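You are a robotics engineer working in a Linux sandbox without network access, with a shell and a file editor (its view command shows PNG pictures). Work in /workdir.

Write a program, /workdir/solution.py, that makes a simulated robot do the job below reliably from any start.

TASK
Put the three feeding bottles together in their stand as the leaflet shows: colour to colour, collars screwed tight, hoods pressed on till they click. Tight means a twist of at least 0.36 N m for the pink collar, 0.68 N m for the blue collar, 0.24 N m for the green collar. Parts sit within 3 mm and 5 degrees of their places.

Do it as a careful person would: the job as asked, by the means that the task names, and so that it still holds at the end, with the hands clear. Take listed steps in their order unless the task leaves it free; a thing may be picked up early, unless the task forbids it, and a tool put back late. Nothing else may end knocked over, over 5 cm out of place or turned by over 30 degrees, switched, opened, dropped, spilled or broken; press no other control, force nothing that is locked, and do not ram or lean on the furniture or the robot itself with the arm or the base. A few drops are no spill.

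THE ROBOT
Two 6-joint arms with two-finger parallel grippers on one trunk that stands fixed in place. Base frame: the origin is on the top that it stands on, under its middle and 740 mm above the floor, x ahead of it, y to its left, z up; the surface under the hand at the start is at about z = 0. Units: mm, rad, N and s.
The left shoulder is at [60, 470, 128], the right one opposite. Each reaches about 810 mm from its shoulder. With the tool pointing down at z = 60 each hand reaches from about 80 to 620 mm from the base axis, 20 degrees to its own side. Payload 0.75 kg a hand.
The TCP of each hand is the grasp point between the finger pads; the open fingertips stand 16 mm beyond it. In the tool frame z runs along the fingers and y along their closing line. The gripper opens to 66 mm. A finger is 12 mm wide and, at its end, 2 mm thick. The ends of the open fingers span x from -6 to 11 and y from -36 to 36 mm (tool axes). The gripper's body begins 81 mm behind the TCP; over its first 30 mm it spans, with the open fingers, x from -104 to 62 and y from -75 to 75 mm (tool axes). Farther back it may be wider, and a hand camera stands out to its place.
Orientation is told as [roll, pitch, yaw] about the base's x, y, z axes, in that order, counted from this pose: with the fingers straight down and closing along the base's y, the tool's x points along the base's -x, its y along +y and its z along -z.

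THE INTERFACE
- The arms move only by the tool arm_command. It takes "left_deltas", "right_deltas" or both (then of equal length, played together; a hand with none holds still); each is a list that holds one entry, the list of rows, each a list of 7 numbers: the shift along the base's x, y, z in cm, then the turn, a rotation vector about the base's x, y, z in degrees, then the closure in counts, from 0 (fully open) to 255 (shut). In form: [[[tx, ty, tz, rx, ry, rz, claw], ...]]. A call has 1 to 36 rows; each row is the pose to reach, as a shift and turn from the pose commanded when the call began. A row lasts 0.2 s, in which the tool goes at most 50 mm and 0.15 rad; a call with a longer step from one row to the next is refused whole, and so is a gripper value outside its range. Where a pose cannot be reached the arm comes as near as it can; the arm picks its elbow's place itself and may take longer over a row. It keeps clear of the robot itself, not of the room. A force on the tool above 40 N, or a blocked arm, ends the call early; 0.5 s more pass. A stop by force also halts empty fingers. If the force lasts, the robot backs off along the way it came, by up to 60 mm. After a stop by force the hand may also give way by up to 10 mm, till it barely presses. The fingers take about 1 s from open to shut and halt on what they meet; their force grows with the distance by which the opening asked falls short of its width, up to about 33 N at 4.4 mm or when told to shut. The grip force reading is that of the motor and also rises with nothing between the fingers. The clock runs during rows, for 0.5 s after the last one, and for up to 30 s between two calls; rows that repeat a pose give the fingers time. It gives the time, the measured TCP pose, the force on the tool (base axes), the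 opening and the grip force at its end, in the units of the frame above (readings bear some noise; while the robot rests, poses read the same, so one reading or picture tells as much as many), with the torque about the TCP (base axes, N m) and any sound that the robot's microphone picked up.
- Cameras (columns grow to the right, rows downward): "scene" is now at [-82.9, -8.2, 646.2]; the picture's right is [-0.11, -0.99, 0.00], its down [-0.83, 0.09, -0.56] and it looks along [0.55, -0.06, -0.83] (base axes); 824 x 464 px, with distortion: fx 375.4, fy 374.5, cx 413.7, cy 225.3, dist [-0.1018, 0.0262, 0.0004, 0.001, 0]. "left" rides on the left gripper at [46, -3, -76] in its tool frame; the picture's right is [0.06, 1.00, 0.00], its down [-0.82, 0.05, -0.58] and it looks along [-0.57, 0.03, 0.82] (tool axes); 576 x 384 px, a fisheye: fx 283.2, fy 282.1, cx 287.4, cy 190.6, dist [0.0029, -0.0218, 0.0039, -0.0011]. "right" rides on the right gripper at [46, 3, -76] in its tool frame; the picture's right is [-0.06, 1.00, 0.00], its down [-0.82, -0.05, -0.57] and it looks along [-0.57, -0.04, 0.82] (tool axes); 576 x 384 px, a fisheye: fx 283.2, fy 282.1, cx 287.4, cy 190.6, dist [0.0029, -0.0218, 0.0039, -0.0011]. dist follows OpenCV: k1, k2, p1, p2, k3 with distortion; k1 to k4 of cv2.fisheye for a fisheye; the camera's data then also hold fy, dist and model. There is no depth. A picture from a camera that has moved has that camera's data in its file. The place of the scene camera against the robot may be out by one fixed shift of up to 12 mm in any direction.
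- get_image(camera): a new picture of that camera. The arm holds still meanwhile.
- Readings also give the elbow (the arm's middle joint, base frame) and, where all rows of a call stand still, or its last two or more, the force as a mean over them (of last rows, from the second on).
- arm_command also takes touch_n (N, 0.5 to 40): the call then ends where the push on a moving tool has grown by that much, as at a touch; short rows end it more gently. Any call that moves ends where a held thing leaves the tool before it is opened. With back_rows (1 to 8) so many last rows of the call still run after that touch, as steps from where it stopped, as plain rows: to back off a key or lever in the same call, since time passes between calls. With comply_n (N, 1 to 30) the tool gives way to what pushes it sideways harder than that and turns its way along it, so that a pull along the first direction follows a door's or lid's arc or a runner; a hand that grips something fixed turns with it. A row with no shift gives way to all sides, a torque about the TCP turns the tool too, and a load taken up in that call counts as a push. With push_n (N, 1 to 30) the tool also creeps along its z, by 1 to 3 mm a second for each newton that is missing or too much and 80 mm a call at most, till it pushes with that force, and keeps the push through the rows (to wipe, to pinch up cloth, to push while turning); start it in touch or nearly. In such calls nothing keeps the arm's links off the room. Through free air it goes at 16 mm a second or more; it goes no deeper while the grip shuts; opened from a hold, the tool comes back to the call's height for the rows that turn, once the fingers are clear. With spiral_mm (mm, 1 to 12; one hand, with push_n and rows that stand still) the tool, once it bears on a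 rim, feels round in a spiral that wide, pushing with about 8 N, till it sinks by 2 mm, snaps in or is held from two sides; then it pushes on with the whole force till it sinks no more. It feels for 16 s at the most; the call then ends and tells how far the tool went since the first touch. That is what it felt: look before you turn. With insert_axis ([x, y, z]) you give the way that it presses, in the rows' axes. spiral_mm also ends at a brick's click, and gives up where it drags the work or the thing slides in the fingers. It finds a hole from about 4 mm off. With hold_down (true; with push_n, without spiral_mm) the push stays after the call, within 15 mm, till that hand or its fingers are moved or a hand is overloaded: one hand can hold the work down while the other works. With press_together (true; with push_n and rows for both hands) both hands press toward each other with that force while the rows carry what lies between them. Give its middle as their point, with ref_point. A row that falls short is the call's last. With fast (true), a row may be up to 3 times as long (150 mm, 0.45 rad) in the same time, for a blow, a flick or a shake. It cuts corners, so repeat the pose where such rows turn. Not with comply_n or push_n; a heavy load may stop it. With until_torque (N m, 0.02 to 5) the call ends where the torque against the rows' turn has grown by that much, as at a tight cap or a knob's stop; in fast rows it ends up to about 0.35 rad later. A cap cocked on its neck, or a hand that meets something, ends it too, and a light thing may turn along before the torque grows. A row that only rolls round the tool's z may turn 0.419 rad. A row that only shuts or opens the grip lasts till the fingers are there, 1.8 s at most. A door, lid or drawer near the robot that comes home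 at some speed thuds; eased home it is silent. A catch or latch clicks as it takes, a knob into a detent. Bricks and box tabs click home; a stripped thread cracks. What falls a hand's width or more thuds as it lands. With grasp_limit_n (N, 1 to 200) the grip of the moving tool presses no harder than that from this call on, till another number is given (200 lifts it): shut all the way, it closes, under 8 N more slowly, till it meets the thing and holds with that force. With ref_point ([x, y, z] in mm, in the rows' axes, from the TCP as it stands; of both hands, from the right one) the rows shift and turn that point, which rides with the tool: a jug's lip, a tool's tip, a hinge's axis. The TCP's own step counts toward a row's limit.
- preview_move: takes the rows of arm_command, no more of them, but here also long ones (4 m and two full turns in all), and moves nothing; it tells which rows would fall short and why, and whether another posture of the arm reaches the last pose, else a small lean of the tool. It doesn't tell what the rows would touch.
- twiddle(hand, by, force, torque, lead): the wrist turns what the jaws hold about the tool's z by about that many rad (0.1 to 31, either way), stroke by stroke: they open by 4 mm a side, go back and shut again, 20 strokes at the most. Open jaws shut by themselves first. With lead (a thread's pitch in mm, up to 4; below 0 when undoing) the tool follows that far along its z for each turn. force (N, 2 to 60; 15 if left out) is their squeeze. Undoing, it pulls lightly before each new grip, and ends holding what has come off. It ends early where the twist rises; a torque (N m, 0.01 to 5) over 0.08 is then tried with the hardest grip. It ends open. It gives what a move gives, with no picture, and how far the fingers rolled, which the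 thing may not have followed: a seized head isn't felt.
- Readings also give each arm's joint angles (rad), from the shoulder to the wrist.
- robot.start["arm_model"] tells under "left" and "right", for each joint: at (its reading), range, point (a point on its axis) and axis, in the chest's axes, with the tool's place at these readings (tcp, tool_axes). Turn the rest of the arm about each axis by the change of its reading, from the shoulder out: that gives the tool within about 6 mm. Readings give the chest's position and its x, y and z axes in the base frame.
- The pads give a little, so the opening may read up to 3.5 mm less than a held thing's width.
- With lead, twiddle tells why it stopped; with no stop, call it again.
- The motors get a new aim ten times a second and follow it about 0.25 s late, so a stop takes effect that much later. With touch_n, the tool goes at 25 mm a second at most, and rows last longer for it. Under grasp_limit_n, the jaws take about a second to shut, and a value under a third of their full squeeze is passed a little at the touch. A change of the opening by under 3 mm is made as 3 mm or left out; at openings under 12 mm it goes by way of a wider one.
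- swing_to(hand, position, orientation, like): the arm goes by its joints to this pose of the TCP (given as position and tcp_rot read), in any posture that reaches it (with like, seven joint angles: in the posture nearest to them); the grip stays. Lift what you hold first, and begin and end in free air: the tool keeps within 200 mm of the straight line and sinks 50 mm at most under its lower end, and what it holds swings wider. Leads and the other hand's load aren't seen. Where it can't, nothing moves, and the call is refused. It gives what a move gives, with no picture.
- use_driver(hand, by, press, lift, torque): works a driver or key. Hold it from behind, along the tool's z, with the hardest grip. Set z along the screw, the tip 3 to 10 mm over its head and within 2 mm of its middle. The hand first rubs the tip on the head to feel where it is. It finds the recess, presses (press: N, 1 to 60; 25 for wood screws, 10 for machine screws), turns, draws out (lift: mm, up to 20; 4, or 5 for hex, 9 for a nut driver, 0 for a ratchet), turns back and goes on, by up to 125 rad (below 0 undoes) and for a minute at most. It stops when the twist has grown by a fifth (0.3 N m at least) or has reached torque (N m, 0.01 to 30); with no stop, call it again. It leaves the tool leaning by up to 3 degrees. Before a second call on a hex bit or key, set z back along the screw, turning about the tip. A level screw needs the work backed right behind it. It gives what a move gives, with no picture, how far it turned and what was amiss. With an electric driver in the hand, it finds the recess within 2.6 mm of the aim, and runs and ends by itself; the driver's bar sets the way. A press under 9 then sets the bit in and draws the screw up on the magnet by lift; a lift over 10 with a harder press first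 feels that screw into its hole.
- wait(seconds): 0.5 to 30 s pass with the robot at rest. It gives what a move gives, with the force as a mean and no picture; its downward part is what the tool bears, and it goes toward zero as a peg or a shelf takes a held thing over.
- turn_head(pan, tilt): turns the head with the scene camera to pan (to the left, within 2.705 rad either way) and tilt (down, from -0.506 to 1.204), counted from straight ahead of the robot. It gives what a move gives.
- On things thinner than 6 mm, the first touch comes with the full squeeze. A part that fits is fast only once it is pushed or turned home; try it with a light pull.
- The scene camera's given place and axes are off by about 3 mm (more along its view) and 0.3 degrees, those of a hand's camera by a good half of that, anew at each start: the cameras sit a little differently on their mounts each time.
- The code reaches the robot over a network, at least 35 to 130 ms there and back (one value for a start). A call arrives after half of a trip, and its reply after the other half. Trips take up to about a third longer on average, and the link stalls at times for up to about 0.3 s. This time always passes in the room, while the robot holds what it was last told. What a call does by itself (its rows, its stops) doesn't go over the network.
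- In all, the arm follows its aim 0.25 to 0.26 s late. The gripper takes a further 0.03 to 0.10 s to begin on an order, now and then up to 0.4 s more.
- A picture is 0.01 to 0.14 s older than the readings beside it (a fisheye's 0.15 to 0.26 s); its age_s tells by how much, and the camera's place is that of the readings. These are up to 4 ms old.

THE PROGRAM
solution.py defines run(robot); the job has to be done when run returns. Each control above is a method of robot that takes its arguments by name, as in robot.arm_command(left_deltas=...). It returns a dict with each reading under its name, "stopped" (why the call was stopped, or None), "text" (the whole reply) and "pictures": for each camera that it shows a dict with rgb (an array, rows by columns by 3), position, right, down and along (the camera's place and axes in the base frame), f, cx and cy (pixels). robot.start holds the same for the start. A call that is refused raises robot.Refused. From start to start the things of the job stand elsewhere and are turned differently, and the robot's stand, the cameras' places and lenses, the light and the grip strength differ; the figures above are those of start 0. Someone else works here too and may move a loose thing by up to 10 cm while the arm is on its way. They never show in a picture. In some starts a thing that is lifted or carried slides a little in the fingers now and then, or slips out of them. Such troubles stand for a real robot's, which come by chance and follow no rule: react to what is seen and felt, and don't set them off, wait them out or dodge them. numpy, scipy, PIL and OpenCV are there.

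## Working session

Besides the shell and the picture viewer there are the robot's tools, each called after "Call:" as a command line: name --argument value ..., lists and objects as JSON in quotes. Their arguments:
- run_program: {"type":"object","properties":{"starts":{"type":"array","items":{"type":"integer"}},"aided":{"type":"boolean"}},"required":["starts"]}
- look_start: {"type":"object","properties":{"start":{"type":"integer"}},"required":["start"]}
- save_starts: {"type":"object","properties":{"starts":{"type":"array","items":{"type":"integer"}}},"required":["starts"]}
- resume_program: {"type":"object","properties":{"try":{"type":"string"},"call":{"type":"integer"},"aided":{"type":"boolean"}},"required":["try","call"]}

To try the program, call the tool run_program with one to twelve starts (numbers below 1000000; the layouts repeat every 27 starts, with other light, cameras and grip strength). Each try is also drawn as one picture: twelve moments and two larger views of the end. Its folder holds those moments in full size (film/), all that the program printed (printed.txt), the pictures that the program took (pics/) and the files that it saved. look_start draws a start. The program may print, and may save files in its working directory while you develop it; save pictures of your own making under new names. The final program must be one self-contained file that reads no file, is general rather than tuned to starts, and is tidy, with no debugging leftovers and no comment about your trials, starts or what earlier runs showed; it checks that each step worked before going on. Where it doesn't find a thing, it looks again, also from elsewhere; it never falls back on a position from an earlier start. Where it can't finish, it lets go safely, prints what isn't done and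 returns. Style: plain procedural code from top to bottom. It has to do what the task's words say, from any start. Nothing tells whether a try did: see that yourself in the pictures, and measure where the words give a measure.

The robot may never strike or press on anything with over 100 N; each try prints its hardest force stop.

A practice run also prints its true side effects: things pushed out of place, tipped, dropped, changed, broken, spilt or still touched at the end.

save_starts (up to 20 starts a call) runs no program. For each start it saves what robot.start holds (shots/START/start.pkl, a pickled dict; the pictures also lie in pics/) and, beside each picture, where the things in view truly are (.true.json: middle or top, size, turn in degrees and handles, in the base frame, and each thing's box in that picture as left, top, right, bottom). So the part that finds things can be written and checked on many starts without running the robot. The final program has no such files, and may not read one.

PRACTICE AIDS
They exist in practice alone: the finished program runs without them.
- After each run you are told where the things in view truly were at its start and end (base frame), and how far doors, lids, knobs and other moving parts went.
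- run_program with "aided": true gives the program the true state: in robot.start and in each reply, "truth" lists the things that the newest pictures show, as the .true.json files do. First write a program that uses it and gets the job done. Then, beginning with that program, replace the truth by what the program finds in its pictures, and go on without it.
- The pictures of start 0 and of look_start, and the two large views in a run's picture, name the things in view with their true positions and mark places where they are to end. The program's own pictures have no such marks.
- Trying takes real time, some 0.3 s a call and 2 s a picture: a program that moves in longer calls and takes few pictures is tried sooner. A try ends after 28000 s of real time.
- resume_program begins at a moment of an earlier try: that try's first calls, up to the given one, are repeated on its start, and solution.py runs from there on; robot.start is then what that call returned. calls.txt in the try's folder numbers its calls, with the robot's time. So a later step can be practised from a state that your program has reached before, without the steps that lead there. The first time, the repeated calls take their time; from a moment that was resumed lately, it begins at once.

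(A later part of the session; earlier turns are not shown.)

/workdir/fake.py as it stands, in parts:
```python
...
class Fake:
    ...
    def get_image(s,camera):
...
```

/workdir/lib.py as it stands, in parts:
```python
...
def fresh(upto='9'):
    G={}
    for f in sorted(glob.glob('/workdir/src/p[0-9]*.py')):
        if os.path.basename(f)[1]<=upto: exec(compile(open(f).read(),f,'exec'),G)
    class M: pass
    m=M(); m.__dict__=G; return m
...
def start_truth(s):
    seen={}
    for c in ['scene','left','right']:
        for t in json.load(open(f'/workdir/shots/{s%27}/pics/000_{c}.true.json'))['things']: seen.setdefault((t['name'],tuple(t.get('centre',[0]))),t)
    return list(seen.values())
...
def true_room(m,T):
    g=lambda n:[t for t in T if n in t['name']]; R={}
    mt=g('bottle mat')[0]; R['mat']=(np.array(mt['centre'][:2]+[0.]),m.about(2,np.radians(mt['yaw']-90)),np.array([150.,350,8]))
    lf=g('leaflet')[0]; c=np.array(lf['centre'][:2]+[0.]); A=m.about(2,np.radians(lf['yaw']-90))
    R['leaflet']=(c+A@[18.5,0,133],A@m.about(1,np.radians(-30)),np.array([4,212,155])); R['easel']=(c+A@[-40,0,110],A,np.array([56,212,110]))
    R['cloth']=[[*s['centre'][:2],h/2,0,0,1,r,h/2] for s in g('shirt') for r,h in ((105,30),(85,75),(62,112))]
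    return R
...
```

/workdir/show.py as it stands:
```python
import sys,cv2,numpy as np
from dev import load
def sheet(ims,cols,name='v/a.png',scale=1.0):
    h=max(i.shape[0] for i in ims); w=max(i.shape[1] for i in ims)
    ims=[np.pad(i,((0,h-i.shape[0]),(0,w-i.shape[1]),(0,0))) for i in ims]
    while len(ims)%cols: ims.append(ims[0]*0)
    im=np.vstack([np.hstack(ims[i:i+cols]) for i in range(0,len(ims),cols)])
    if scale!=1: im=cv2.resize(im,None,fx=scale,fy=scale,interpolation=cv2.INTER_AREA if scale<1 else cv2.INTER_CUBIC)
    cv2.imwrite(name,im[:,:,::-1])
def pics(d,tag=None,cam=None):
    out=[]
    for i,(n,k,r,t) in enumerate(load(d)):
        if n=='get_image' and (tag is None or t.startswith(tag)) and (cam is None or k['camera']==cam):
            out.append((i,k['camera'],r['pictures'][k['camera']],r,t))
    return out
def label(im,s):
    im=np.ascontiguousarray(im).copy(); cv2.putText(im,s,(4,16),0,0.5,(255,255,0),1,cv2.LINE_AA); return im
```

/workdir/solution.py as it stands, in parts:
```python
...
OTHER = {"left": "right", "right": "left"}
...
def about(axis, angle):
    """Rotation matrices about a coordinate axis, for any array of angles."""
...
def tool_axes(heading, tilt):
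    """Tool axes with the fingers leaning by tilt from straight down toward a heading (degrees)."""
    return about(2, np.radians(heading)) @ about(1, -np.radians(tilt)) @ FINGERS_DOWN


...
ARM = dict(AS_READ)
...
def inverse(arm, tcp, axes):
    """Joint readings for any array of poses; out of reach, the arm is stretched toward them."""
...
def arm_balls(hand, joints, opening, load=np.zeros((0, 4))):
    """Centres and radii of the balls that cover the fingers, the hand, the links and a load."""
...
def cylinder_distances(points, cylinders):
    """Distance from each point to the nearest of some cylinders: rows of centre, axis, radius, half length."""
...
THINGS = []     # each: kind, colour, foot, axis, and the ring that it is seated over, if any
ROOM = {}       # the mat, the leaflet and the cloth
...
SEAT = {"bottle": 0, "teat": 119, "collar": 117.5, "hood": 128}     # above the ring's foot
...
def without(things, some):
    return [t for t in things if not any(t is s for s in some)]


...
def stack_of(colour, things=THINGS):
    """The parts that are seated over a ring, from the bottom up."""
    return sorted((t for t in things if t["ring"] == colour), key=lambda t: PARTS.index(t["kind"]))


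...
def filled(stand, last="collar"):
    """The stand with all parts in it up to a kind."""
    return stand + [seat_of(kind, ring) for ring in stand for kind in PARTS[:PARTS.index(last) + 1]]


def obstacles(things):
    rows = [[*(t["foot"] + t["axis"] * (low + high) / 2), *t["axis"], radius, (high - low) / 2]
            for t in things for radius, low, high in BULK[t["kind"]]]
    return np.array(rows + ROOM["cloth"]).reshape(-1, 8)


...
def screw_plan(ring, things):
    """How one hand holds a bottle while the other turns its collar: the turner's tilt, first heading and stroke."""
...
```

View /workdir/v/a.png

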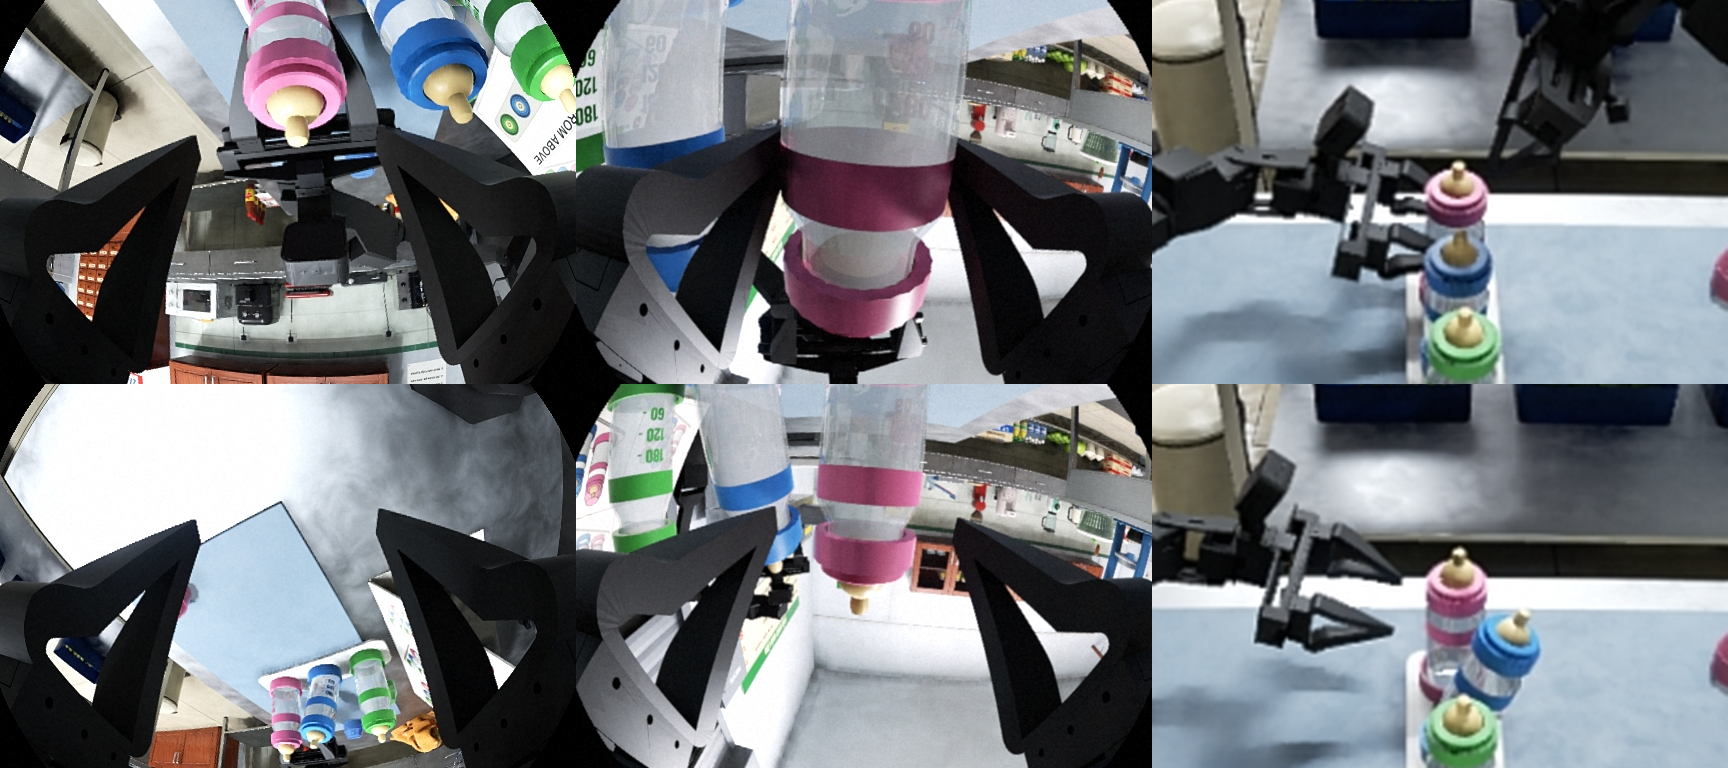

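```bash
cd /workdir; cat build.sh; cat tq3.py | head -60; cat src/p1_geom.py | sed -n 100,178p; cat > probe.py <<'EOF'
def run(robot):
    for k in ("left_position", "right_position", "left_tcp_rot", "right_tcp_rot", "left_width", "right_width", "left_force", "right_force", "left_joint angles", "right_joint angles"):
        print(k, robot.start.get(k))
    print(robot.start["text"][:600])
    for c in ("scene", "left", "right"):
        r = robot.get_image(camera=c)
        if c == "scene":
            for t in r.get("truth", []):
                print({k: v for k, v in t.items() if k != "box"})
EOF
cp probe.py solution.py
```

```text
#!/bin/sh
# sh build.sh [dev]
cd /workdir; cat src/p[1-7]*.py > solution.py
[ "$1" = dev ] && printf '\n\nimport sys\nsys.path.insert(0, "/workdir")\nimport tracer\ntracer.install(globals())\n' >> solution.py
python3 -m py_compile solution.py && wc -l solution.py
"""planning only: the job with teleporting skills; shows how wide the corridor at each seat is"""
from lib import *
np.set_printoptions(precision=0,suppress=True,linewidth=200)
for s in [int(a) for a in sys.argv[1:]] or range(27):
    m=fresh(); T=start_truth(s); m.THINGS[:]=true_things(m,T); m.ROOM.update(true_room(m,T)); t0=time.process_time(); out=[]
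    m.READING['clock']=0
    def transfer(robot,part,goal):
        merit,hand,axes=m.best_link(part,goal,m.THINGS); tilt=np.degrees(np.arccos(-axes[:,2]@part['axis']))
        _,foot,axis=m.as_held(part,m.grip_tcp(part,axes),axes)
        A=m.frame_of(goal['axis'])@m.about(2,np.radians(np.arange(0,360,2.5)))@m.frame_of(axis).T
        r=m.rate_at(hand,goal,goal['foot']-A@foot,A,m.without(m.THINGS,[part])); w=2.5*(r>0).sum()
        if not goal['ring']: out.append('%s>%s'%(hand[0],part['kind'][0]))
        elif merit<6 or w<15: out.append('[%s:%s t%.0f m%.1f w%.0f b%.0f]'%(hand[0],part['kind'][0],tilt,merit,w,r.max()))
        part.update(goal if goal['ring'] else m.settled(goal),awkward=False,clicked=True)
    def carry(robot,goal):
        for r,g in zip(m.rings(),goal): r.update(foot=g['foot'],carried=True)
        out.append('STAND%s'%goal[1]['foot'][:2])
    m.transfer=transfer; m.carry_stand=carry; m.park=m.inspect=lambda *a:None
    m.screw_collar=lambda robot,ring,plan:m.stack_of(ring['colour'])[2].update(tight=True)
    m.assemble(None)
    print(s,'cpu %.0f'%(time.process_time()-t0),' '.join(out),m.left_to_do(),flush=True)
    d = np.clip(np.linalg.norm(w, axis=-1), 50, UPPER_ARM + FOREARM - 0.01)
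    waist = np.arctan2(w[..., 1], w[..., 0])
    slope = np.arctan2(np.hypot(w[..., 0], w[..., 1]), w[..., 2])
    upper = slope - np.arccos((UPPER_ARM ** 2 + d * d - FOREARM ** 2) / (2 * UPPER_ARM * d))
    fore = slope + np.arccos((FOREARM ** 2 + d * d - UPPER_ARM ** 2) / (2 * FOREARM * d))
    m = np.swapaxes(arm["foot"] @ about(2, waist) @ about(1, fore), -1, -2) @ axes
    q = [arm["sense"] * waist, upper - ELBOW_OFFSET, fore - upper + ELBOW_OFFSET,
         arm["sense"] * np.arctan2(m[..., 1, 2], m[..., 0, 2]),
         np.arccos(np.clip(m[..., 2, 2], -1, 1)),
         arm["sense"] * np.arctan2(m[..., 2, 1], -m[..., 2, 0])]
    return np.stack(q, -1) - arm["offset"]


def joint_room(joints):
    """How far the nearest joint is from the end of the range that is used (rad)."""
    return np.minimum(joints - JOINT_LOW, JOINT_HIGH - joints).min(-1)


def jacobian(arm, joints):
    tcp, axes, elbow, wrist = forward(arm, joints)
    pivots = np.array([arm["shoulder"]] * 2 + [elbow] + [wrist] * 3)
    steps = forward(arm, joints + 1e-5 * np.eye(6))[1] @ axes.T
    spins = np.stack([steps[:, 2, 1], steps[:, 0, 2], steps[:, 1, 0]], 1) / 1e-5
    return np.vstack([np.cross(spins, tcp - pivots).T, spins.T])


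# ---------------------------------------------------------------- room to move

# Balls (x, y, z, radius) that cover the hand in tool axes; a finger's y counts from its pad.
FINGER_BALLS = np.array([
    [3.5, 0.5, 12, 4.5], [3, 2, 3, 6.5], [3, 4, -8, 8.5], [-3, 7, -21, 8.5], [10, 7, -21, 8.5],
    [-6, 11, -36, 11], [14, 11, -36, 11], [-7, 14, -53, 13], [16, 14, -53, 13], [3, 14, -68, 17]])
BODY_BALLS = np.array([
    [0, -56, -95, 23], [0, -28, -95, 23], [0, 0, -95, 23], [0, 28, -95, 23], [0, 56, -95, 23],
    [47, 0, -85, 17], [-82, 0, -105, 32], [-42, 0, -118, 24], [0, 0, -130, 36],
    [0, 0, -167, 40], [0, 0, -200, 36]])
FOREARM_BALLS = np.array([[0.87, 32], [0.73, 34], [0.59, 32], [0.45, 30], [0.31, 34], [0.17, 44], [0, 52]])
UPPER_ARM_BALLS = np.array([[295, 38], [260, 27], [230, 26], [200, 26], [170, 26], [135, 28], [40, 60]])
ON_FINGERS, ON_LINKS = 2 * len(FINGER_BALLS), len(FOREARM_BALLS) + len(UPPER_ARM_BALLS)


def arm_balls(hand, joints, opening, load=np.zeros((0, 4))):
    """Centres and radii of the balls that cover the fingers, the hand, the links and a load."""
    arm = ARM[hand]
    finger = FINGER_BALLS + [0, opening / 2, 0, 0]
    local = np.vstack([finger, finger * [1, -1, 1, 1], load, BODY_BALLS])
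    tcp, axes, elbow, wrist = forward(arm, joints)
    elbow, wrist = elbow[..., None, :], wrist[..., None, :]
    q = np.moveaxis(joints + arm["offset"], -1, 0)
    bar = (arm["foot"] @ about(2, arm["sense"] * q[0]) @ about(1, q[1]))[..., None, :, 2]
    centres = [tcp[..., None, :] + local[:, :3] @ np.swapaxes(axes, -1, -2),
               elbow + FOREARM_BALLS[:, :1] * (wrist - elbow),
               arm["shoulder"] + UPPER_ARM_BALLS[:, :1] * bar]
    radii = [local[:, 3], FOREARM_BALLS[:, 1], UPPER_ARM_BALLS[:, 1]]
    return np.concatenate(centres, -2), np.concatenate(radii)


def cylinder_distances(points, cylinders):
    """Distance from each point to the nearest of some cylinders: rows of centre, axis, radius, half length."""
    flat = points.reshape(-1, 3).astype(np.float32).T
    square, least = np.sum(flat ** 2, 0), np.full(flat.shape[1], 1e6, np.float32)
    for row in cylinders.astype(np.float32):
        centre, axis = row[:3], row[3:6]
        along = axis @ flat - axis @ centre
        out = np.sqrt(np.maximum(square - (2 * centre) @ flat + centre @ centre - along ** 2, 0)) - row[6]
        least = np.minimum(least, np.maximum(out, 0) ** 2 + np.maximum(np.abs(along) - row[7], 0) ** 2)
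    return np.sqrt(least).reshape(points.shape[:-1])


def box_distances(points, box):
    centre, axes, half = box
    d = np.abs((points - centre) @ axes) - half
    return np.linalg.norm(np.maximum(d, 0), axis=-1) + np.minimum(d.max(-1), 0)


def ball_gaps(centres, radii, others, other_radii):
    """The least gap between each set of balls and one other set."""
    square = np.sum(centres ** 2, -1)[..., None] - 2 * centres @ others.T + np.sum(others ** 2, 1)
    return (np.sqrt(np.maximum(square, 0)) - radii[:, None] - other_radii).min((-1, -2))
```

Call:
resume_program --try "028_start552" --call 305 --aided true

```text
start 552: the program ran to its end; ended at 400 s after 3 calls; force stops 0; side effects: fb bottle pink is still touched; picture: runs/029_start552/film.png
truly, at the start (base frame, mm): bottle stand middle [467.0, -20.0, 24.0], turned 90.0 degrees; pink feeding bottle middle [412.0, 270.0, 71.0], turned 90.0 degrees; latex teat middle [602.0, -260.0, 31.0], turned 90.0 degrees; blue feeding bottle middle [459.0, -322.0, 71.0], turned -14.0 degrees; latex teat middle [353.0, -148.0, 31.0], turned -114.0 degrees; green feeding bottle middle [425.0, -233.0, 71.0], turned 117.0 degrees; latex teat middle [545.0, 208.0, 31.0], turned 37.0 degrees; pink collar middle [622.0, 21.0, 20.0], turned -108.0 degrees; pink hood middle [559.0, -327.0, 32.0], turned -10.0 degrees; blue collar middle [638.0, 298.0, 20.0], turned 123.0 degrees; blue hood middle [490.0, 288.0, 32.0], turned 69.0 degrees; green collar middle [633.0, -84.0, 20.0], turned 28.0 degrees; green hood middle [360.0, 109.0, 32.0], turned 77.0 degrees; bottle leaflet middle [203.0, 2.0, 133.0], turned 91.0 degrees; bottle mat middle [502.0, -20.0, 4.0], turned 90.0 degrees;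 orange t-shirt middle [313.0, 508.0, 32.0], its own corners (two of the hem, then the upper outer ends) [[317.0, 429.0, 1.0], [309.0, 501.0, 1.0], [411.0, 557.0, 1.0], [236.0, 453.0, 1.0]], the middle of its top edge [336.0, 592.0, 5.0], 20% lying open
truly, at the end (base frame, mm): bottle stand middle [447.0, -35.0, 23.0], turned -179.0 degrees; pink feeding bottle middle [529.0, -34.0, 81.0], turned 41.0 degrees; latex teat middle [528.0, -36.0, 160.0], turned 170.0 degrees; blue feeding bottle middle [446.0, -34.0, 79.0], turned -45.0 degrees; latex teat middle [446.0, -34.0, 159.0], turned -118.0 degrees; green feeding bottle middle [362.0, -35.0, 79.0], turned 113.0 degrees; latex teat middle [362.0, -35.0, 158.0], turned -18.0 degrees; pink collar middle [528.0, -36.0, 145.0], turned -90.0 degrees; pink hood middle [559.0, -327.0, 32.0], turned -10.0 degrees; blue collar middle [446.0, -34.0, 146.0], turned 32.0 degrees; blue hood middle [490.0, 288.0, 32.0], turned 69.0 degrees; green collar middle [362.0, -35.0, 145.0], turned 23.0 degrees; green hood middle [360.0, 109.0, 32.0], turned 77.0 degrees; bottle mat middle [502.0, -20.0, 4.0], turned 90.0 degrees; bottle leaflet middle [203.0, 2.0, 133.0], turned 91.0 degrees
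ft_joint angles: [0.579, 1.059, 0.0, 0.759, 1.382, 1.079, -1.751]
left_elbow: [302.8, 311.0, 222.9]
right_position: [534.0, -38.5, 151.1]
right_tcp_rot: [0.019, -0.564, 1.333]
right_force: [-8.5, -6.5, -2.6]
right_ft_torque: [0.05, 0.01, -0.08]
right_width: 65.6
right_grip_force: 0.1
right_joint angles: [0.627, 0.82, 0.0, 0.646, 0.389, 1.264, -0.754]
right_elbow: [270.9, -317.9, 289.1]
right joints allo
{'name': 'bottle stand', 'centre': [447.0, -35.0, 23.0], 'size': [260.0, 90.0, 32.0], 'yaw': -179.0, 'tilt': 1, 'foot_top_z': [6.0, 40.0]}
{'name': 'pink feeding bottle', 'centre': [529.0, -34.0, 81.0], 'size': [54.0, 54.0, 125.0], 'yaw': 41.0, 'tilt': 2, 'foot_top_z': [17.0, 145.0]}
{'name': 'latex teat', 'centre': [528.0, -36.0, 160.0], 'size': [41.0, 41.0, 46.0], 'yaw': 170.0, 'tilt': 2, 'foot_top_z': [136.0, 184.0]}
{'name': 'blue feeding bottle', 'centre': [446.0, -34.0, 79.0], 'size': [54.0, 54.0, 125.0], 'yaw': -45.0, 'tilt': 1, 'foot_top_z': [17.0, 142.0]}
{'name': 'latex teat', 'centre': [446.0, -34.0, 159.0], 'size': [41.0, 41.0, 46.0], 'yaw': -118.0, 'tilt': 1, 'foot_top_z': [136.0, 182.0]}
{'name': 'green feeding bottle', 'centre': [362.0, -35.0, 79.0], 'size': [54.0, 54.0, 125.0], 'yaw': 113.0, 'tilt': 1, 'foot_top_z': [16.0, 141.0]}
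{'name': 'latex teat', 'centre': [362.0, -35.0, 158.0], 'size': [41.0, 41.0, 46.0], 'yaw': -18.0, 'tilt': 1, 'foot_top_z': [135.0, 181.0]}
{'name': 'pink collar', 'centre': [528.0, -36.0, 145.0], 'size': [56.0, 56.0, 23.0], 'yaw': -90.0, 'tilt': 2, 'foot_top_z': [132.0, 158.0]}
{'name': 'pink hood', 'centre': [559.0, -327.0, 32.0], 'size': [54.0, 54.0, 48.0], 'yaw': -10.0, 'tilt': 0, 'foot_top_z': [8.0, 57.0]}
{'name': 'blue collar', 'centre': [446.0, -34.0, 146.0], 'size': [56.0, 56.0, 23.0], 'yaw': 32.0, 'tilt': 1, 'foot_top_z': [134.0, 158.0]}
{'name': 'blue hood', 'centre': [490.0, 288.0, 32.0], 'size': [54.0, 54.0, 48.0], 'yaw': 69.0, 'tilt': 0, 'foot_top_z': [8.0, 57.0]}
{'name': 'green collar', 'centre': [362.0, -35.0, 145.0], 'size': [56.0, 56.0, 23.0], 'yaw': 23.0, 'tilt': 1, 'foot_top_z': [133.0, 157.0]}
{'name': 'green hood', 'centre': [360.0, 109.0, 32.0], 'size': [54.0, 54.0, 48.0], 'yaw': 77.0, 'tilt': 0, 'foot_top_z': [8.0, 57.0]}
{'name': 'bottle mat', 'centre': [502.0, -20.0, 4.0], 'size': [700.0, 300.0, 8.0], 'yaw': 90.0, 'tilt': 0, 'foot_top_z': [0.0, 8.0]}
{'name': 'bottle leaflet', 'centre': [203.0, 2.0, 133.0], 'size': [420.0, 193.0, 265.0], 'yaw': 91.0, 'tilt': 0, 'foot_top_z': [0.0, 265.0]}
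```

Call:
resume_program --try "028_start552" --call 323 --aided true

```text
start 552: the program ran to its end; ended at 442 s after 3 calls; force stops 0; side effects: fb bottle pink is still touched; fb collar pink is still touched; picture: runs/030_start552/film.png
truly, at the start (base frame, mm): bottle stand middle [467.0, -20.0, 24.0], turned 90.0 degrees; pink feeding bottle middle [412.0, 270.0, 71.0], turned 90.0 degrees; latex teat middle [602.0, -260.0, 31.0], turned 90.0 degrees; blue feeding bottle middle [459.0, -322.0, 71.0], turned -14.0 degrees; latex teat middle [353.0, -148.0, 31.0], turned -114.0 degrees; green feeding bottle middle [425.0, -233.0, 71.0], turned 117.0 degrees; latex teat middle [545.0, 208.0, 31.0], turned 37.0 degrees; pink collar middle [622.0, 21.0, 20.0], turned -108.0 degrees; pink hood middle [559.0, -327.0, 32.0], turned -10.0 degrees; blue collar middle [638.0, 298.0, 20.0], turned 123.0 degrees; blue hood middle [490.0, 288.0, 32.0], turned 69.0 degrees; green collar middle [633.0, -84.0, 20.0], turned 28.0 degrees; green hood middle [360.0, 109.0, 32.0], turned 77.0 degrees; bottle leaflet middle [203.0, 2.0, 133.0], turned 91.0 degrees; bottle mat middle [502.0, -20.0, 4.0], turned 90.0 degrees; orange t-shirt middle [313.0, 508.0, 32.0], its own corners (two of the hem, then the upper outer ends) [[317.0, 429.0, 1.0], [309.0, 501.0, 1.0], [411.0, 557.0, 1.0], [236.0, 453.0, 1.0]], the middle of its top edge [336.0, 592.0, 5.0], 20% lying open
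truly, at the end (base frame, mm): bottle stand middle [446.0, -35.0, 23.0], turned -179.0 degrees; pink feeding bottle middle [530.0, -34.0, 81.0], turned 41.0 degrees; latex teat middle [528.0, -36.0, 160.0], turned 170.0 degrees; blue feeding bottle middle [445.0, -33.0, 79.0], turned -45.0 degrees; latex teat middle [445.0, -33.0, 159.0], turned -117.0 degrees; green feeding bottle middle [361.0, -35.0, 79.0], turned 113.0 degrees; latex teat middle [361.0, -35.0, 158.0], turned -18.0 degrees; pink collar middle [528.0, -35.0, 142.0], turned 3.0 degrees; pink hood middle [558.0, -327.0, 32.0], turned -10.0 degrees; blue collar middle [445.0, -33.0, 146.0], turned 32.0 degrees; blue hood middle [490.0, 288.0, 32.0], turned 69.0 degrees; green collar middle [360.0, -35.0, 145.0], turned 23.0 degrees; green hood middle [360.0, 109.0, 32.0], turned 77.0 degrees; bottle mat middle [502.0, -20.0, 4.0], turned 90.0 degrees; bottle leaflet middle [203.0, 2.0, 133.0], turned 91.0 degrees
left_joint angles: [0.579, 1.059, 0.0, 0.759, 1.381, 1.075, -1.759]
left_elbow: [302.8, 311.0, 222.9]
right_position: [529.5, -36.2, 147.6]
right_tcp_rot: [-0.036, -0.506, 1.379]
right_force: [-2.4, 3.9, 19.7]
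right_ft_torque: [0.66, 0.5, -0.07]
right_width: 54.1
right_grip_force: 32.2
right_joint angles: [0.654, 0.829, 0.0, 0.623, 0.311, 1.286, -0.742]
right_elbow: [266.9, -310.9, 287.1]
right joints all
{'name': 'bottle stand', 'centre': [446.0, -35.0, 23.0], 'size': [260.0, 90.0, 32.0], 'yaw': -179.0, 'tilt': 1, 'foot_top_z': [6.0, 40.0]}
{'name': 'pink feeding bottle', 'centre': [530.0, -34.0, 81.0], 'size': [54.0, 54.0, 125.0], 'yaw': 41.0, 'tilt': 2, 'foot_top_z': [17.0, 144.0]}
{'name': 'latex teat', 'centre': [528.0, -35.0, 160.0], 'size': [41.0, 41.0, 46.0], 'yaw': 170.0, 'tilt': 2, 'foot_top_z': [136.0, 184.0]}
{'name': 'blue feeding bottle', 'centre': [445.0, -33.0, 79.0], 'size': [54.0, 54.0, 125.0], 'yaw': -45.0, 'tilt': 1, 'foot_top_z': [17.0, 142.0]}
{'name': 'latex teat', 'centre': [445.0, -33.0, 159.0], 'size': [41.0, 41.0, 46.0], 'yaw': -117.0, 'tilt': 1, 'foot_top_z': [136.0, 182.0]}
{'name': 'green feeding bottle', 'centre': [361.0, -35.0, 79.0], 'size': [54.0, 54.0, 125.0], 'yaw': 113.0, 'tilt': 1, 'foot_top_z': [16.0, 141.0]}
{'name': 'latex teat', 'centre': [361.0, -35.0, 158.0], 'size': [41.0, 41.0, 46.0], 'yaw': -18.0, 'tilt': 1, 'foot_top_z': [135.0, 181.0]}
{'name': 'pink collar', 'centre': [528.0, -35.0, 142.0], 'size': [56.0, 56.0, 23.0], 'yaw': 3.0, 'tilt': 2, 'foot_top_z': [130.0, 155.0]}
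{'name': 'pink hood', 'centre': [558.0, -327.0, 32.0], 'size': [54.0, 54.0, 48.0], 'yaw': -10.0, 'tilt': 0, 'foot_top_z': [8.0, 57.0]}
{'name': 'blue collar', 'centre': [445.0, -33.0, 146.0], 'size': [56.0, 56.0, 23.0], 'yaw': 32.0, 'tilt': 1, 'foot_top_z': [134.0, 158.0]}
{'name': 'blue hood', 'centre': [490.0, 288.0, 32.0], 'size': [54.0, 54.0, 48.0], 'yaw': 69.0, 'tilt': 0, 'foot_top_z': [8.0, 57.0]}
{'name': 'green collar', 'centre': [360.0, -35.0, 145.0], 'size': [56.0, 56.0, 23.0], 'yaw': 23.0, 'tilt': 1, 'foot_top_z': [133.0, 157.0]}
{'name': 'green hood', 'centre': [360.0, 109.0, 32.0], 'size': [54.0, 54.0, 48.0], 'yaw': 77.0, 'tilt': 0, 'foot_top_z': [8.0, 57.0]}
{'name': 'bottle mat', 'centre': [502.0, -20.0, 4.0], 'size': [700.0, 300.0, 8.0], 'yaw': 90.0, 'tilt': 0, 'foot_top_z': [0.0, 8.0]}
{'name': 'bottle leaflet', 'centre': [203.0, 2.0, 133.0], 'size': [420.0, 193.0, 265.0], 'yaw': 91.0, 'tilt': 0, 'foot_top_z': [0.0, 265.0]}
```

```bash
cd /workdir; cp src_028/solution_clean.txt solution.py; ls runs | tail -3; for d in runs/029_start552 runs/030_start552; do ls $d/pics | grep png | tail -4; head -12 $d/printed.txt | cut -c1-200; done; cat lib.py | head -70
```

```text
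028_start565
029_start552
030_start552
342_scene.png
343_left.png
344_right.png
left_position [522.2, -38.6, 94.3]
right_position [534.0, -38.5, 151.1]
left_tcp_rot [0.152, -1.288, -1.857]
right_tcp_rot [0.019, -0.564, 1.333]
left_width 51.7
right_width 65.6
left_force [0.8, -1.1, -0.4]
right_force [-8.5, -6.5, -2.6]
left_joint angles [0.579, 1.059, 0.0, 0.759, 1.382, 1.079, -1.751]
right_joint angles [0.627, 0.82, 0.0, 0.646, 0.389, 1.264, -0.754]
clock: 399.7
left_position: [522.2, -38.6, 94.3]
363_scene.png
364_left.png
365_right.png
left_position [522.5, -38.6, 94.0]
right_position [529.5, -36.2, 147.6]
left_tcp_rot [0.181, -1.286, -1.887]
right_tcp_rot [-0.036, -0.506, 1.379]
left_width 51.4
right_width 54.1
left_force [1.2, -2.5, 0.4]
right_force [-2.4, 3.9, 19.7]
left_joint angles [0.579, 1.059, 0.0, 0.759, 1.381, 1.075, -1.759]
right_joint angles [0.654, 0.829, 0.0, 0.623, 0.311, 1.286, -0.742]
clock: 442.0
left_position: [522.5, -38.6, 94.0]
import glob,sys,time,json,pickle,os
sys.path.insert(0,'/workdir')
def fresh(upto='9'):
    G={}
    for f in sorted(glob.glob('/workdir/src/p[0-9]*.py')):
        if os.path.basename(f)[1]<=upto: exec(compile(open(f).read(),f,'exec'),G)
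    class M: pass
    m=M(); m.__dict__=G; return m
import numpy as np,cv2
from dev import load
from show import sheet,label
def start_truth(s):
    seen={}
    for c in ['scene','left','right']:
        for t in json.load(open(f'/workdir/shots/{s%27}/pics/000_{c}.true.json'))['things']: seen.setdefault((t['name'],tuple(t.get('centre',[0]))),t)
    return list(seen.values())
class One:
    def __init__(s,r): s.r=r
    def get_image(s,camera): return s.r
def log_views(m,L,lo=0,hi=10**9):
    V=[]; st=L[0][2]; m.READING.update(st)
    if not m.MOUNT:
      for h in m.HANDS:
        p,R=m.read_pose(h); cp,cR=m.told_pose(st['pictures'][h]); m.MOUNT[h]=((cp-p)@R,R.T@cR)
    for i,(n,k,r,t) in enumerate(L):
        if 'left_position' in r: m.READING.update(r)
        if n=='get_image' and lo<=i<=hi: v=m.take_view(One(r),k['camera']); v['i']=i; v['truth']=r.get('truth'); v['tag']=t; V.append(v)
    return V
def draw(m,v,things=None,scale=1):
    im=cv2.resize(v['rgb'],None,fx=scale,fy=scale,interpolation=cv2.INTER_CUBIC)
    for th in (things if things is not None else m.THINGS):
        l=m.seen_outline(v,th)
        for x,c in zip(l['pixels'],l['coloured']): cv2.circle(im,tuple(np.round(((x+.5)*scale-.5)*16).astype(int)),8,(255,255,0) if c else (255,0,0),-1,cv2.LINE_AA,4)
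    return im
def truth_points(T):
    out=[]
    for t in T:
        if 'size' not in t: continue
        n=t['name']; c=np.array(t['centre'],float)
        if n=='bottle stand':
            d=np.array([np.cos(np.radians(t['yaw'])),np.sin(np.radians(t['yaw'])),0])
            out+=[(col+' ring',c+85*k*d+[0,0,5],0) for k,col in((-1,'pink'),(0,'blue'),(1,'green'))]
        elif n.split()[-1] in('teat','collar','hood','bottle'): out.append((n.replace('feeding ',''),c,t['tilt']))
    return out
def compare(m,T,things=None):
    rows=[]
    for n,c,tilt in truth_points(T):
        cand=[t for t in (things or m.THINGS) if m.name_of(t)==n]
        if not cand: rows.append((n,None,None)); continue
        t=min(cand,key=lambda t:np.linalg.norm(m.middle_of(t)-c)); rows.append((n,m.middle_of(t)-c,m.lean_of(t['axis'])-tilt))
    return rows
def restore(s,upto='9',hi=41):
    m=fresh(upto); E,T,R,G,M=pickle.load(open(f'/tmp/cal{s}.pkl','rb')); m.correct_cameras(E,[]); m.THINGS[:]=T; m.ROOM.update(R); m.GAINS.update(G); m.MOUNT.update(M); return m
def crop(m,v,th,size=200,reach=2):
    c=m.project(v,m.middle_of(th)); r=v['focal'][0]*(22+m.HEIGHT[th['kind']]*0.5)/np.linalg.norm(m.middle_of(th)-v['place'])*1.25; k=size/2/r
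    A=np.array([[k,0,size/2-k*c[0]],[0,k,size/2-k*c[1]]]); im=cv2.warpAffine(v['rgb'],A,(size,size),flags=cv2.INTER_CUBIC)
    l=m.seen_outline(v,th)
    if len(l['pixels']):
        off,cl=m.find_edges(v,th,l,reach); ok=(cl>0)&(np.abs(off)<0.7+0.7*l['scale'])
        for x,o,q in zip(l['pixels'],ok,cl): cv2.circle(im,tuple(np.round((A@[*x,1])*16).astype(int)),14,(255,255,0) if o else (255,0,0) if q>0 else (0,255,255),-1,cv2.LINE_AA,4)
    return label(im,'%s%d %.2f'%(v['camera'][0],v['i'],m.support([th],[v])[0]))
def aligned(R,T):
    P=np.array([c for (n,c,_),r in zip(truth_points(T),R) if r[1] is not None]); E=np.array([r[1] for r in R if r[1] is not None]); ok=np.linalg.norm(E-np.median(E,0),axis=1)<10
    w=np.sum(((P-P[ok].mean(0))[:,0]*(E-E[ok].mean(0))[:,1]-(P-P[ok].mean(0))[:,1]*(E-E[ok].mean(0))[:,0])[ok])/np.sum((P-P[ok].mean(0))[ok,:2]**2)
    f=lambda c:E[ok].mean(0)*[1,1,0]+np.cross([0,0,w],c-P[ok].mean(0))
    return f,np.degrees(w)
def true_things(m,T):
    out=[]
    for t in T:
        if 'size' not in t: continue
```

```bash
cd /workdir; export OMP_NUM_THREADS=1; cat > tq5.py <<'EOF'
"""room between the screwing hands and the neighbouring bottles"""
from lib import *
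np.set_printoptions(precision=0,suppress=True,linewidth=220)
m=fresh(); T=start_truth(552); m.ROOM.update(true_room(m,T))
def stand_at(x,y,yaw):
    feet=np.array([x,y,m.PLATE_TOP])+np.outer([-85,0,85],m.about(2,np.radians(yaw))[:,0])
    return [dict(kind='ring',colour=c,foot=f,axis=m.UP,ring=None) for c,f in zip(('green','blue','pink'),feet)]
for pl in [(447,-35,1),(450,35,0),(450,-60,10),(462,60,-10),(450,85,-20),(478,-35,0),(462,-110,30),(450,-35,-10)]:
    st=stand_at(*pl); th=m.filled(st); m.THINGS[:]=th
    for ring in st:
        p=m.screw_plan(ring,th)
        if not p: print(pl,ring['colour'],None); continue
        others=m.without(th,m.stack_of(ring['colour'],th)+st)
        H=np.linspace(p['first'],p['first']-p['stroke'],12); ax=m.tool_axes(H,p['tilt'])
        j=m.inverse(m.ARM[p['turner']],ring['foot']+(m.SEAT['collar']+8)*m.UP-ax@m.GRIP_POINT,ax)
        c,r=m.arm_balls(p['turner'],j,66); g=m.cylinder_distances(c,m.obstacles(others))-r
        ho=m.OTHER[p['turner']]; jh=m.inverse(m.ARM[ho],ring['foot']+p['hold_height']*m.UP-p['hold_axes']@m.GRIP_POINT,p['hold_axes'])
        c,r=m.arm_balls(ho,jh,52); gh=m.cylinder_distances(c,m.obstacles(others))-r
        print(pl,ring['colour'],p['turner'],'tilt',p['tilt'],'first %.0f stroke %d'%(p['first'],p['stroke']),'gaps',g.min(1),'ball',g.min(0).argmin(),'holder %.0f (ball %d) h%d'%(gh.min(),gh.argmin(),p['hold_height']))
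EOF
python3 tq5.py; cp probe.py solution.py
```

```text
(447, -35, 1) green right tilt 11 first 135 stroke 110 gaps [18. 14. 12. 11. 12. 13. 16. 20. 25. 30. 37. 43.] ball 14 holder 22 (ball 2) h46
(447, -35, 1) blue right tilt 25 first 103 stroke 110 gaps [ 9. 12. 11.  8.  7.  8. 11. 15. 20. 12.  9. 10.] ball 4 holder 22 (ball 12) h70
(447, -35, 1) pink right tilt 32 first 78 stroke 65 gaps [ 8.  6.  5.  5.  4.  3.  4.  8. 11. 14.  9.  3.] ball 25 holder 24 (ball 12) h82
(450, 35, 0) green left tilt 18 first -25 stroke 110 gaps [44. 39. 33. 27. 21. 17. 13. 12. 10. 10. 11. 15.] ball 4 holder 22 (ball 12) h70
(450, 35, 0) blue left tilt 25 first 7 stroke 110 gaps [10.  9. 13. 20. 14. 10.  9.  7.  8. 11. 12.  9.] ball 14 holder 21 (ball 2) h70
(450, 35, 0) pink left tilt 32 first -12 stroke 65 gaps [ 3. 10. 14. 10.  7.  4.  3.  5.  5.  5.  6.  8.] ball 18 holder 21 (ball 2) h82
(450, -60, 10) green right tilt 11 first 150 stroke 110 gaps [21. 16. 13. 11. 12. 12. 14. 18. 22. 27. 33. 40.] ball 14 holder 20 (ball 3) h70
(450, -60, 10) blue right tilt 25 first 109 stroke 110 gaps [10. 12. 10.  7.  8.  9. 12. 16. 17. 10.  9. 11.] ball 4 holder 20 (ball 2) h82
(450, -60, 10) pink right tilt 32 first 82 stroke 60 gaps [ 6.  5.  5.  5.  3.  3.  5.  9. 11. 15.  9.  3.] ball 25 holder 23 (ball 12) h70
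(462, 60, -10) green left tilt 4 first -41 stroke 110 gaps [35. 29. 23. 19. 16. 13. 12. 13. 13. 16. 20. 25.] ball 2 holder 20 (ball 12) h58
(462, 60, -10) blue left tilt 25 first 4 stroke 110 gaps [13.  9.  9. 14. 18. 13.  9.  8.  7.  9. 12. 12.] ball 14 holder 21 (ball 12) h82
(462, 60, -10) pink left tilt 32 first -21 stroke 55 gaps [ 2.  7. 13. 12. 10.  7.  4.  3.  4.  5.  5.  5.] ball 25 holder 23 (ball 2) h82
(450, 85, -20) green left tilt 18 first -41 stroke 110 gaps [46. 41. 35. 29. 23. 18. 14. 12. 10.  9. 10. 14.] ball 4 holder 15 (ball 15) h82
(450, 85, -20) blue left tilt 11 first 10 stroke 110 gaps [26. 32. 31. 30. 31. 33. 27. 21. 16. 13. 11. 12.] ball 14 holder 18 (ball 15) h58
(450, 85, -20) pink left tilt 25 first -11 stroke 60 gaps [10.  9.  9. 10. 13. 17. 19. 16. 13. 12.  9.  8.] ball 18 holder 25 (ball 1) h82
(478, -35, 0) green right tilt 11 first 108 stroke 110 gaps [11. 12. 12. 15. 18. 23. 28. 35. 41. 48. 54. 57.] ball 14 holder 21 (ball 2) h70
(478, -35, 0) blue right tilt 25 first 91 stroke 90 gaps [12. 11.  8.  7.  8.  8. 11. 14. 18. 16. 11.  9.] ball 4 holder 21 (ball 2) h70
(478, -35, 0) pink right tilt 32 first 51 stroke 20 gaps [ 3.  3.  3.  3.  3.  4.  5.  6.  7.  8.  9. 10.] ball 8 holder 21 (ball 12) h82
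(462, -110, 30) green right tilt 32 first 119 stroke 25 gaps [13. 14. 14. 15. 16. 17. 18. 19. 21. 22. 22. 23.] ball 12 holder 10 (ball 5) h70
(462, -110, 30) blue right tilt 11 first 112 stroke 110 gaps [12. 11. 12. 16. 20. 25. 31. 32. 30. 31. 34. 28.] ball 4 holder 13 (ball 5) h82
(462, -110, 30) pink right tilt 25 first 75 stroke 70 gaps [ 9. 12. 15. 18. 18. 13. 10.  9.  9. 12. 16. 19.] ball 25 holder 26 (ball 11) h70
(450, -35, -10) green right tilt 11 first 111 stroke 110 gaps [13. 11. 12. 12. 14. 17. 21. 27. 33. 39. 46. 52.] ball 14 holder 22 (ball 2) h70
(450, -35, -10) blue right tilt 25 first 103 stroke 110 gaps [ 7.  9. 12. 11.  8.  7.  9. 10. 14. 20. 13.  9.] ball 14 holder 22 (ball 2) h70
(450, -35, -10) pink right tilt 32 first 82 stroke 80 gaps [13. 11.  8.  6.  5.  5.  3.  5.  9. 12. 10.  3.] ball 25 holder 20 (ball 12) h82
```

Call:
resume_program --try "028_start552" --call 327 --aided true

```text
start 552: the program ran to its end; ended at 452 s after 3 calls; force stops 0; side effects: fb bottle pink is still touched; fb collar pink is still touched; picture: runs/031_start552/film.png
truly, at the start (base frame, mm): bottle stand middle [467.0, -20.0, 24.0], turned 90.0 degrees; pink feeding bottle middle [412.0, 270.0, 71.0], turned 90.0 degrees; latex teat middle [602.0, -260.0, 31.0], turned 90.0 degrees; blue feeding bottle middle [459.0, -322.0, 71.0], turned -14.0 degrees; latex teat middle [353.0, -148.0, 31.0], turned -114.0 degrees; green feeding bottle middle [425.0, -233.0, 71.0], turned 117.0 degrees; latex teat middle [545.0, 208.0, 31.0], turned 37.0 degrees; pink collar middle [622.0, 21.0, 20.0], turned -108.0 degrees; pink hood middle [559.0, -327.0, 32.0], turned -10.0 degrees; blue collar middle [638.0, 298.0, 20.0], turned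 123.0 degrees; blue hood middle [490.0, 288.0, 32.0], turned 69.0 degrees; green collar middle [633.0, -84.0, 20.0], turned 28.0 degrees; green hood middle [360.0, 109.0, 32.0], turned 77.0 degrees; bottle leaflet middle [203.0, 2.0, 133.0], turned 91.0 degrees; bottle mat middle [502.0, -20.0, 4.0], turned 90.0 degrees; orange t-shirt middle [313.0, 508.0, 32.0], its own corners (two of the hem, then the upper outer ends) [[317.0, 429.0, 1.0], [309.0, 501.0, 1.0], [411.0, 557.0, 1.0], [236.0, 453.0, 1.0]], the middle of its top edge [336.0, 592.0, 5.0], 20% lying open
truly, at the end (base frame, mm): bottle stand middle [445.0, -35.0, 23.0], turned -179.0 degrees; pink feeding bottle middle [528.0, -36.0, 81.0], turned 40.0 degrees; latex teat middle [526.0, -40.0, 161.0], turned 170.0 degrees; blue feeding bottle middle [445.0, -33.0, 79.0], turned -45.0 degrees; latex teat middle [445.0, -33.0, 159.0], turned -117.0 degrees; green feeding bottle middle [361.0, -35.0, 79.0], turned 113.0 degrees; latex teat middle [361.0, -35.0, 158.0], turned -18.0 degrees; pink collar middle [526.0, -39.0, 142.0], turned -73.0 degrees; pink hood middle [558.0, -327.0, 32.0], turned -10.0 degrees; blue collar middle [444.0, -33.0, 146.0], turned 32.0 degrees; blue hood middle [490.0, 288.0, 32.0], turned 69.0 degrees; green collar middle [360.0, -35.0, 145.0], turned 23.0 degrees; green hood middle [359.0, 109.0, 32.0], turned 77.0 degrees; bottle mat middle [501.0, -20.0, 4.0], turned 90.0 degrees; bottle leaflet middle [203.0, 2.0, 133.0], turned 91.0 degrees
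t_joint angles: [0.583, 1.059, 0.0, 0.763, 1.389, 1.073, -1.758]
left_elbow: [302.8, 310.0, 222.9]
right_position: [528.8, -41.8, 144.3]
right_tcp_rot: [0.073, -0.454, 0.01]
right_force: [-4.2, -11.9, 21.3]
right_ft_torque: [-0.63, -0.03, 0.12]
right_width: 53.8
right_grip_force: 31.7
right_joint angles: [0.824, 0.853, 0.0, 0.572, -0.276, 1.349, 0.806]
right_elbow: [239.9, -274.9, 280.1]
right joints al
{'name': 'bottle stand', 'centre': [445.0, -35.0, 23.0], 'size': [260.0, 90.0, 32.0], 'yaw': -179.0, 'tilt': 1, 'foot_top_z': [6.0, 40.0]}
{'name': 'pink feeding bottle', 'centre': [528.0, -36.0, 81.0], 'size': [54.0, 54.0, 125.0], 'yaw': 40.0, 'tilt': 3, 'foot_top_z': [17.0, 146.0]}
{'name': 'latex teat', 'centre': [526.0, -40.0, 161.0], 'size': [41.0, 41.0, 46.0], 'yaw': 170.0, 'tilt': 3, 'foot_top_z': [136.0, 185.0]}
{'name': 'blue feeding bottle', 'centre': [445.0, -33.0, 79.0], 'size': [54.0, 54.0, 125.0], 'yaw': -45.0, 'tilt': 1, 'foot_top_z': [17.0, 142.0]}
{'name': 'latex teat', 'centre': [445.0, -33.0, 159.0], 'size': [41.0, 41.0, 46.0], 'yaw': -117.0, 'tilt': 1, 'foot_top_z': [136.0, 182.0]}
{'name': 'green feeding bottle', 'centre': [361.0, -35.0, 79.0], 'size': [54.0, 54.0, 125.0], 'yaw': 113.0, 'tilt': 1, 'foot_top_z': [16.0, 141.0]}
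{'name': 'latex teat', 'centre': [361.0, -35.0, 158.0], 'size': [41.0, 41.0, 46.0], 'yaw': -18.0, 'tilt': 1, 'foot_top_z': [135.0, 181.0]}
{'name': 'pink collar', 'centre': [526.0, -39.0, 142.0], 'size': [56.0, 56.0, 23.0], 'yaw': -73.0, 'tilt': 3, 'foot_top_z': [129.0, 156.0]}
{'name': 'pink hood', 'centre': [558.0, -327.0, 32.0], 'size': [54.0, 54.0, 48.0], 'yaw': -10.0, 'tilt': 0, 'foot_top_z': [8.0, 57.0]}
{'name': 'blue collar', 'centre': [444.0, -33.0, 146.0], 'size': [56.0, 56.0, 23.0], 'yaw': 32.0, 'tilt': 1, 'foot_top_z': [134.0, 158.0]}
{'name': 'blue hood', 'centre': [490.0, 288.0, 32.0], 'size': [54.0, 54.0, 48.0], 'yaw': 69.0, 'tilt': 0, 'foot_top_z': [8.0, 57.0]}
{'name': 'green collar', 'centre': [360.0, -35.0, 145.0], 'size': [56.0, 56.0, 23.0], 'yaw': 23.0, 'tilt': 1, 'foot_top_z': [133.0, 157.0]}
{'name': 'green hood', 'centre': [359.0, 109.0, 32.0], 'size': [54.0, 54.0, 48.0], 'yaw': 77.0, 'tilt': 0, 'foot_top_z': [8.0, 57.0]}
{'name': 'bottle mat', 'centre': [501.0, -20.0, 4.0], 'size': [700.0, 300.0, 8.0], 'yaw': 90.0, 'tilt': 0, 'foot_top_z': [0.0, 8.0]}
{'name': 'bottle leaflet', 'centre': [203.0, 2.0, 133.0], 'size': [420.0, 193.0, 265.0], 'yaw': 91.0, 'tilt': 0, 'foot_top_z': [0.0, 265.0]}
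```

```bash
cd /workdir; cp src_028/solution_clean.txt solution.py; head -10 runs/031_start552/printed.txt | cut -c1-200; ls runs/031_start552/pics | grep png | tail -3
```

```text
left_position [520.5, -41.0, 94.4]
right_position [528.8, -41.8, 144.3]
left_tcp_rot [0.159, -1.291, -1.864]
right_tcp_rot [0.073, -0.454, 0.01]
left_width 51.4
right_width 53.8
left_force [3.3, -1.8, -1.3]
right_force [-4.2, -11.9, 21.3]
left_joint angles [0.583, 1.059, 0.0, 0.763, 1.389, 1.073, -1.758]
right_joint angles [0.824, 0.853, 0.0, 0.572, -0.276, 1.349, 0.806]
368_scene.png
369_left.png
370_right.png
```

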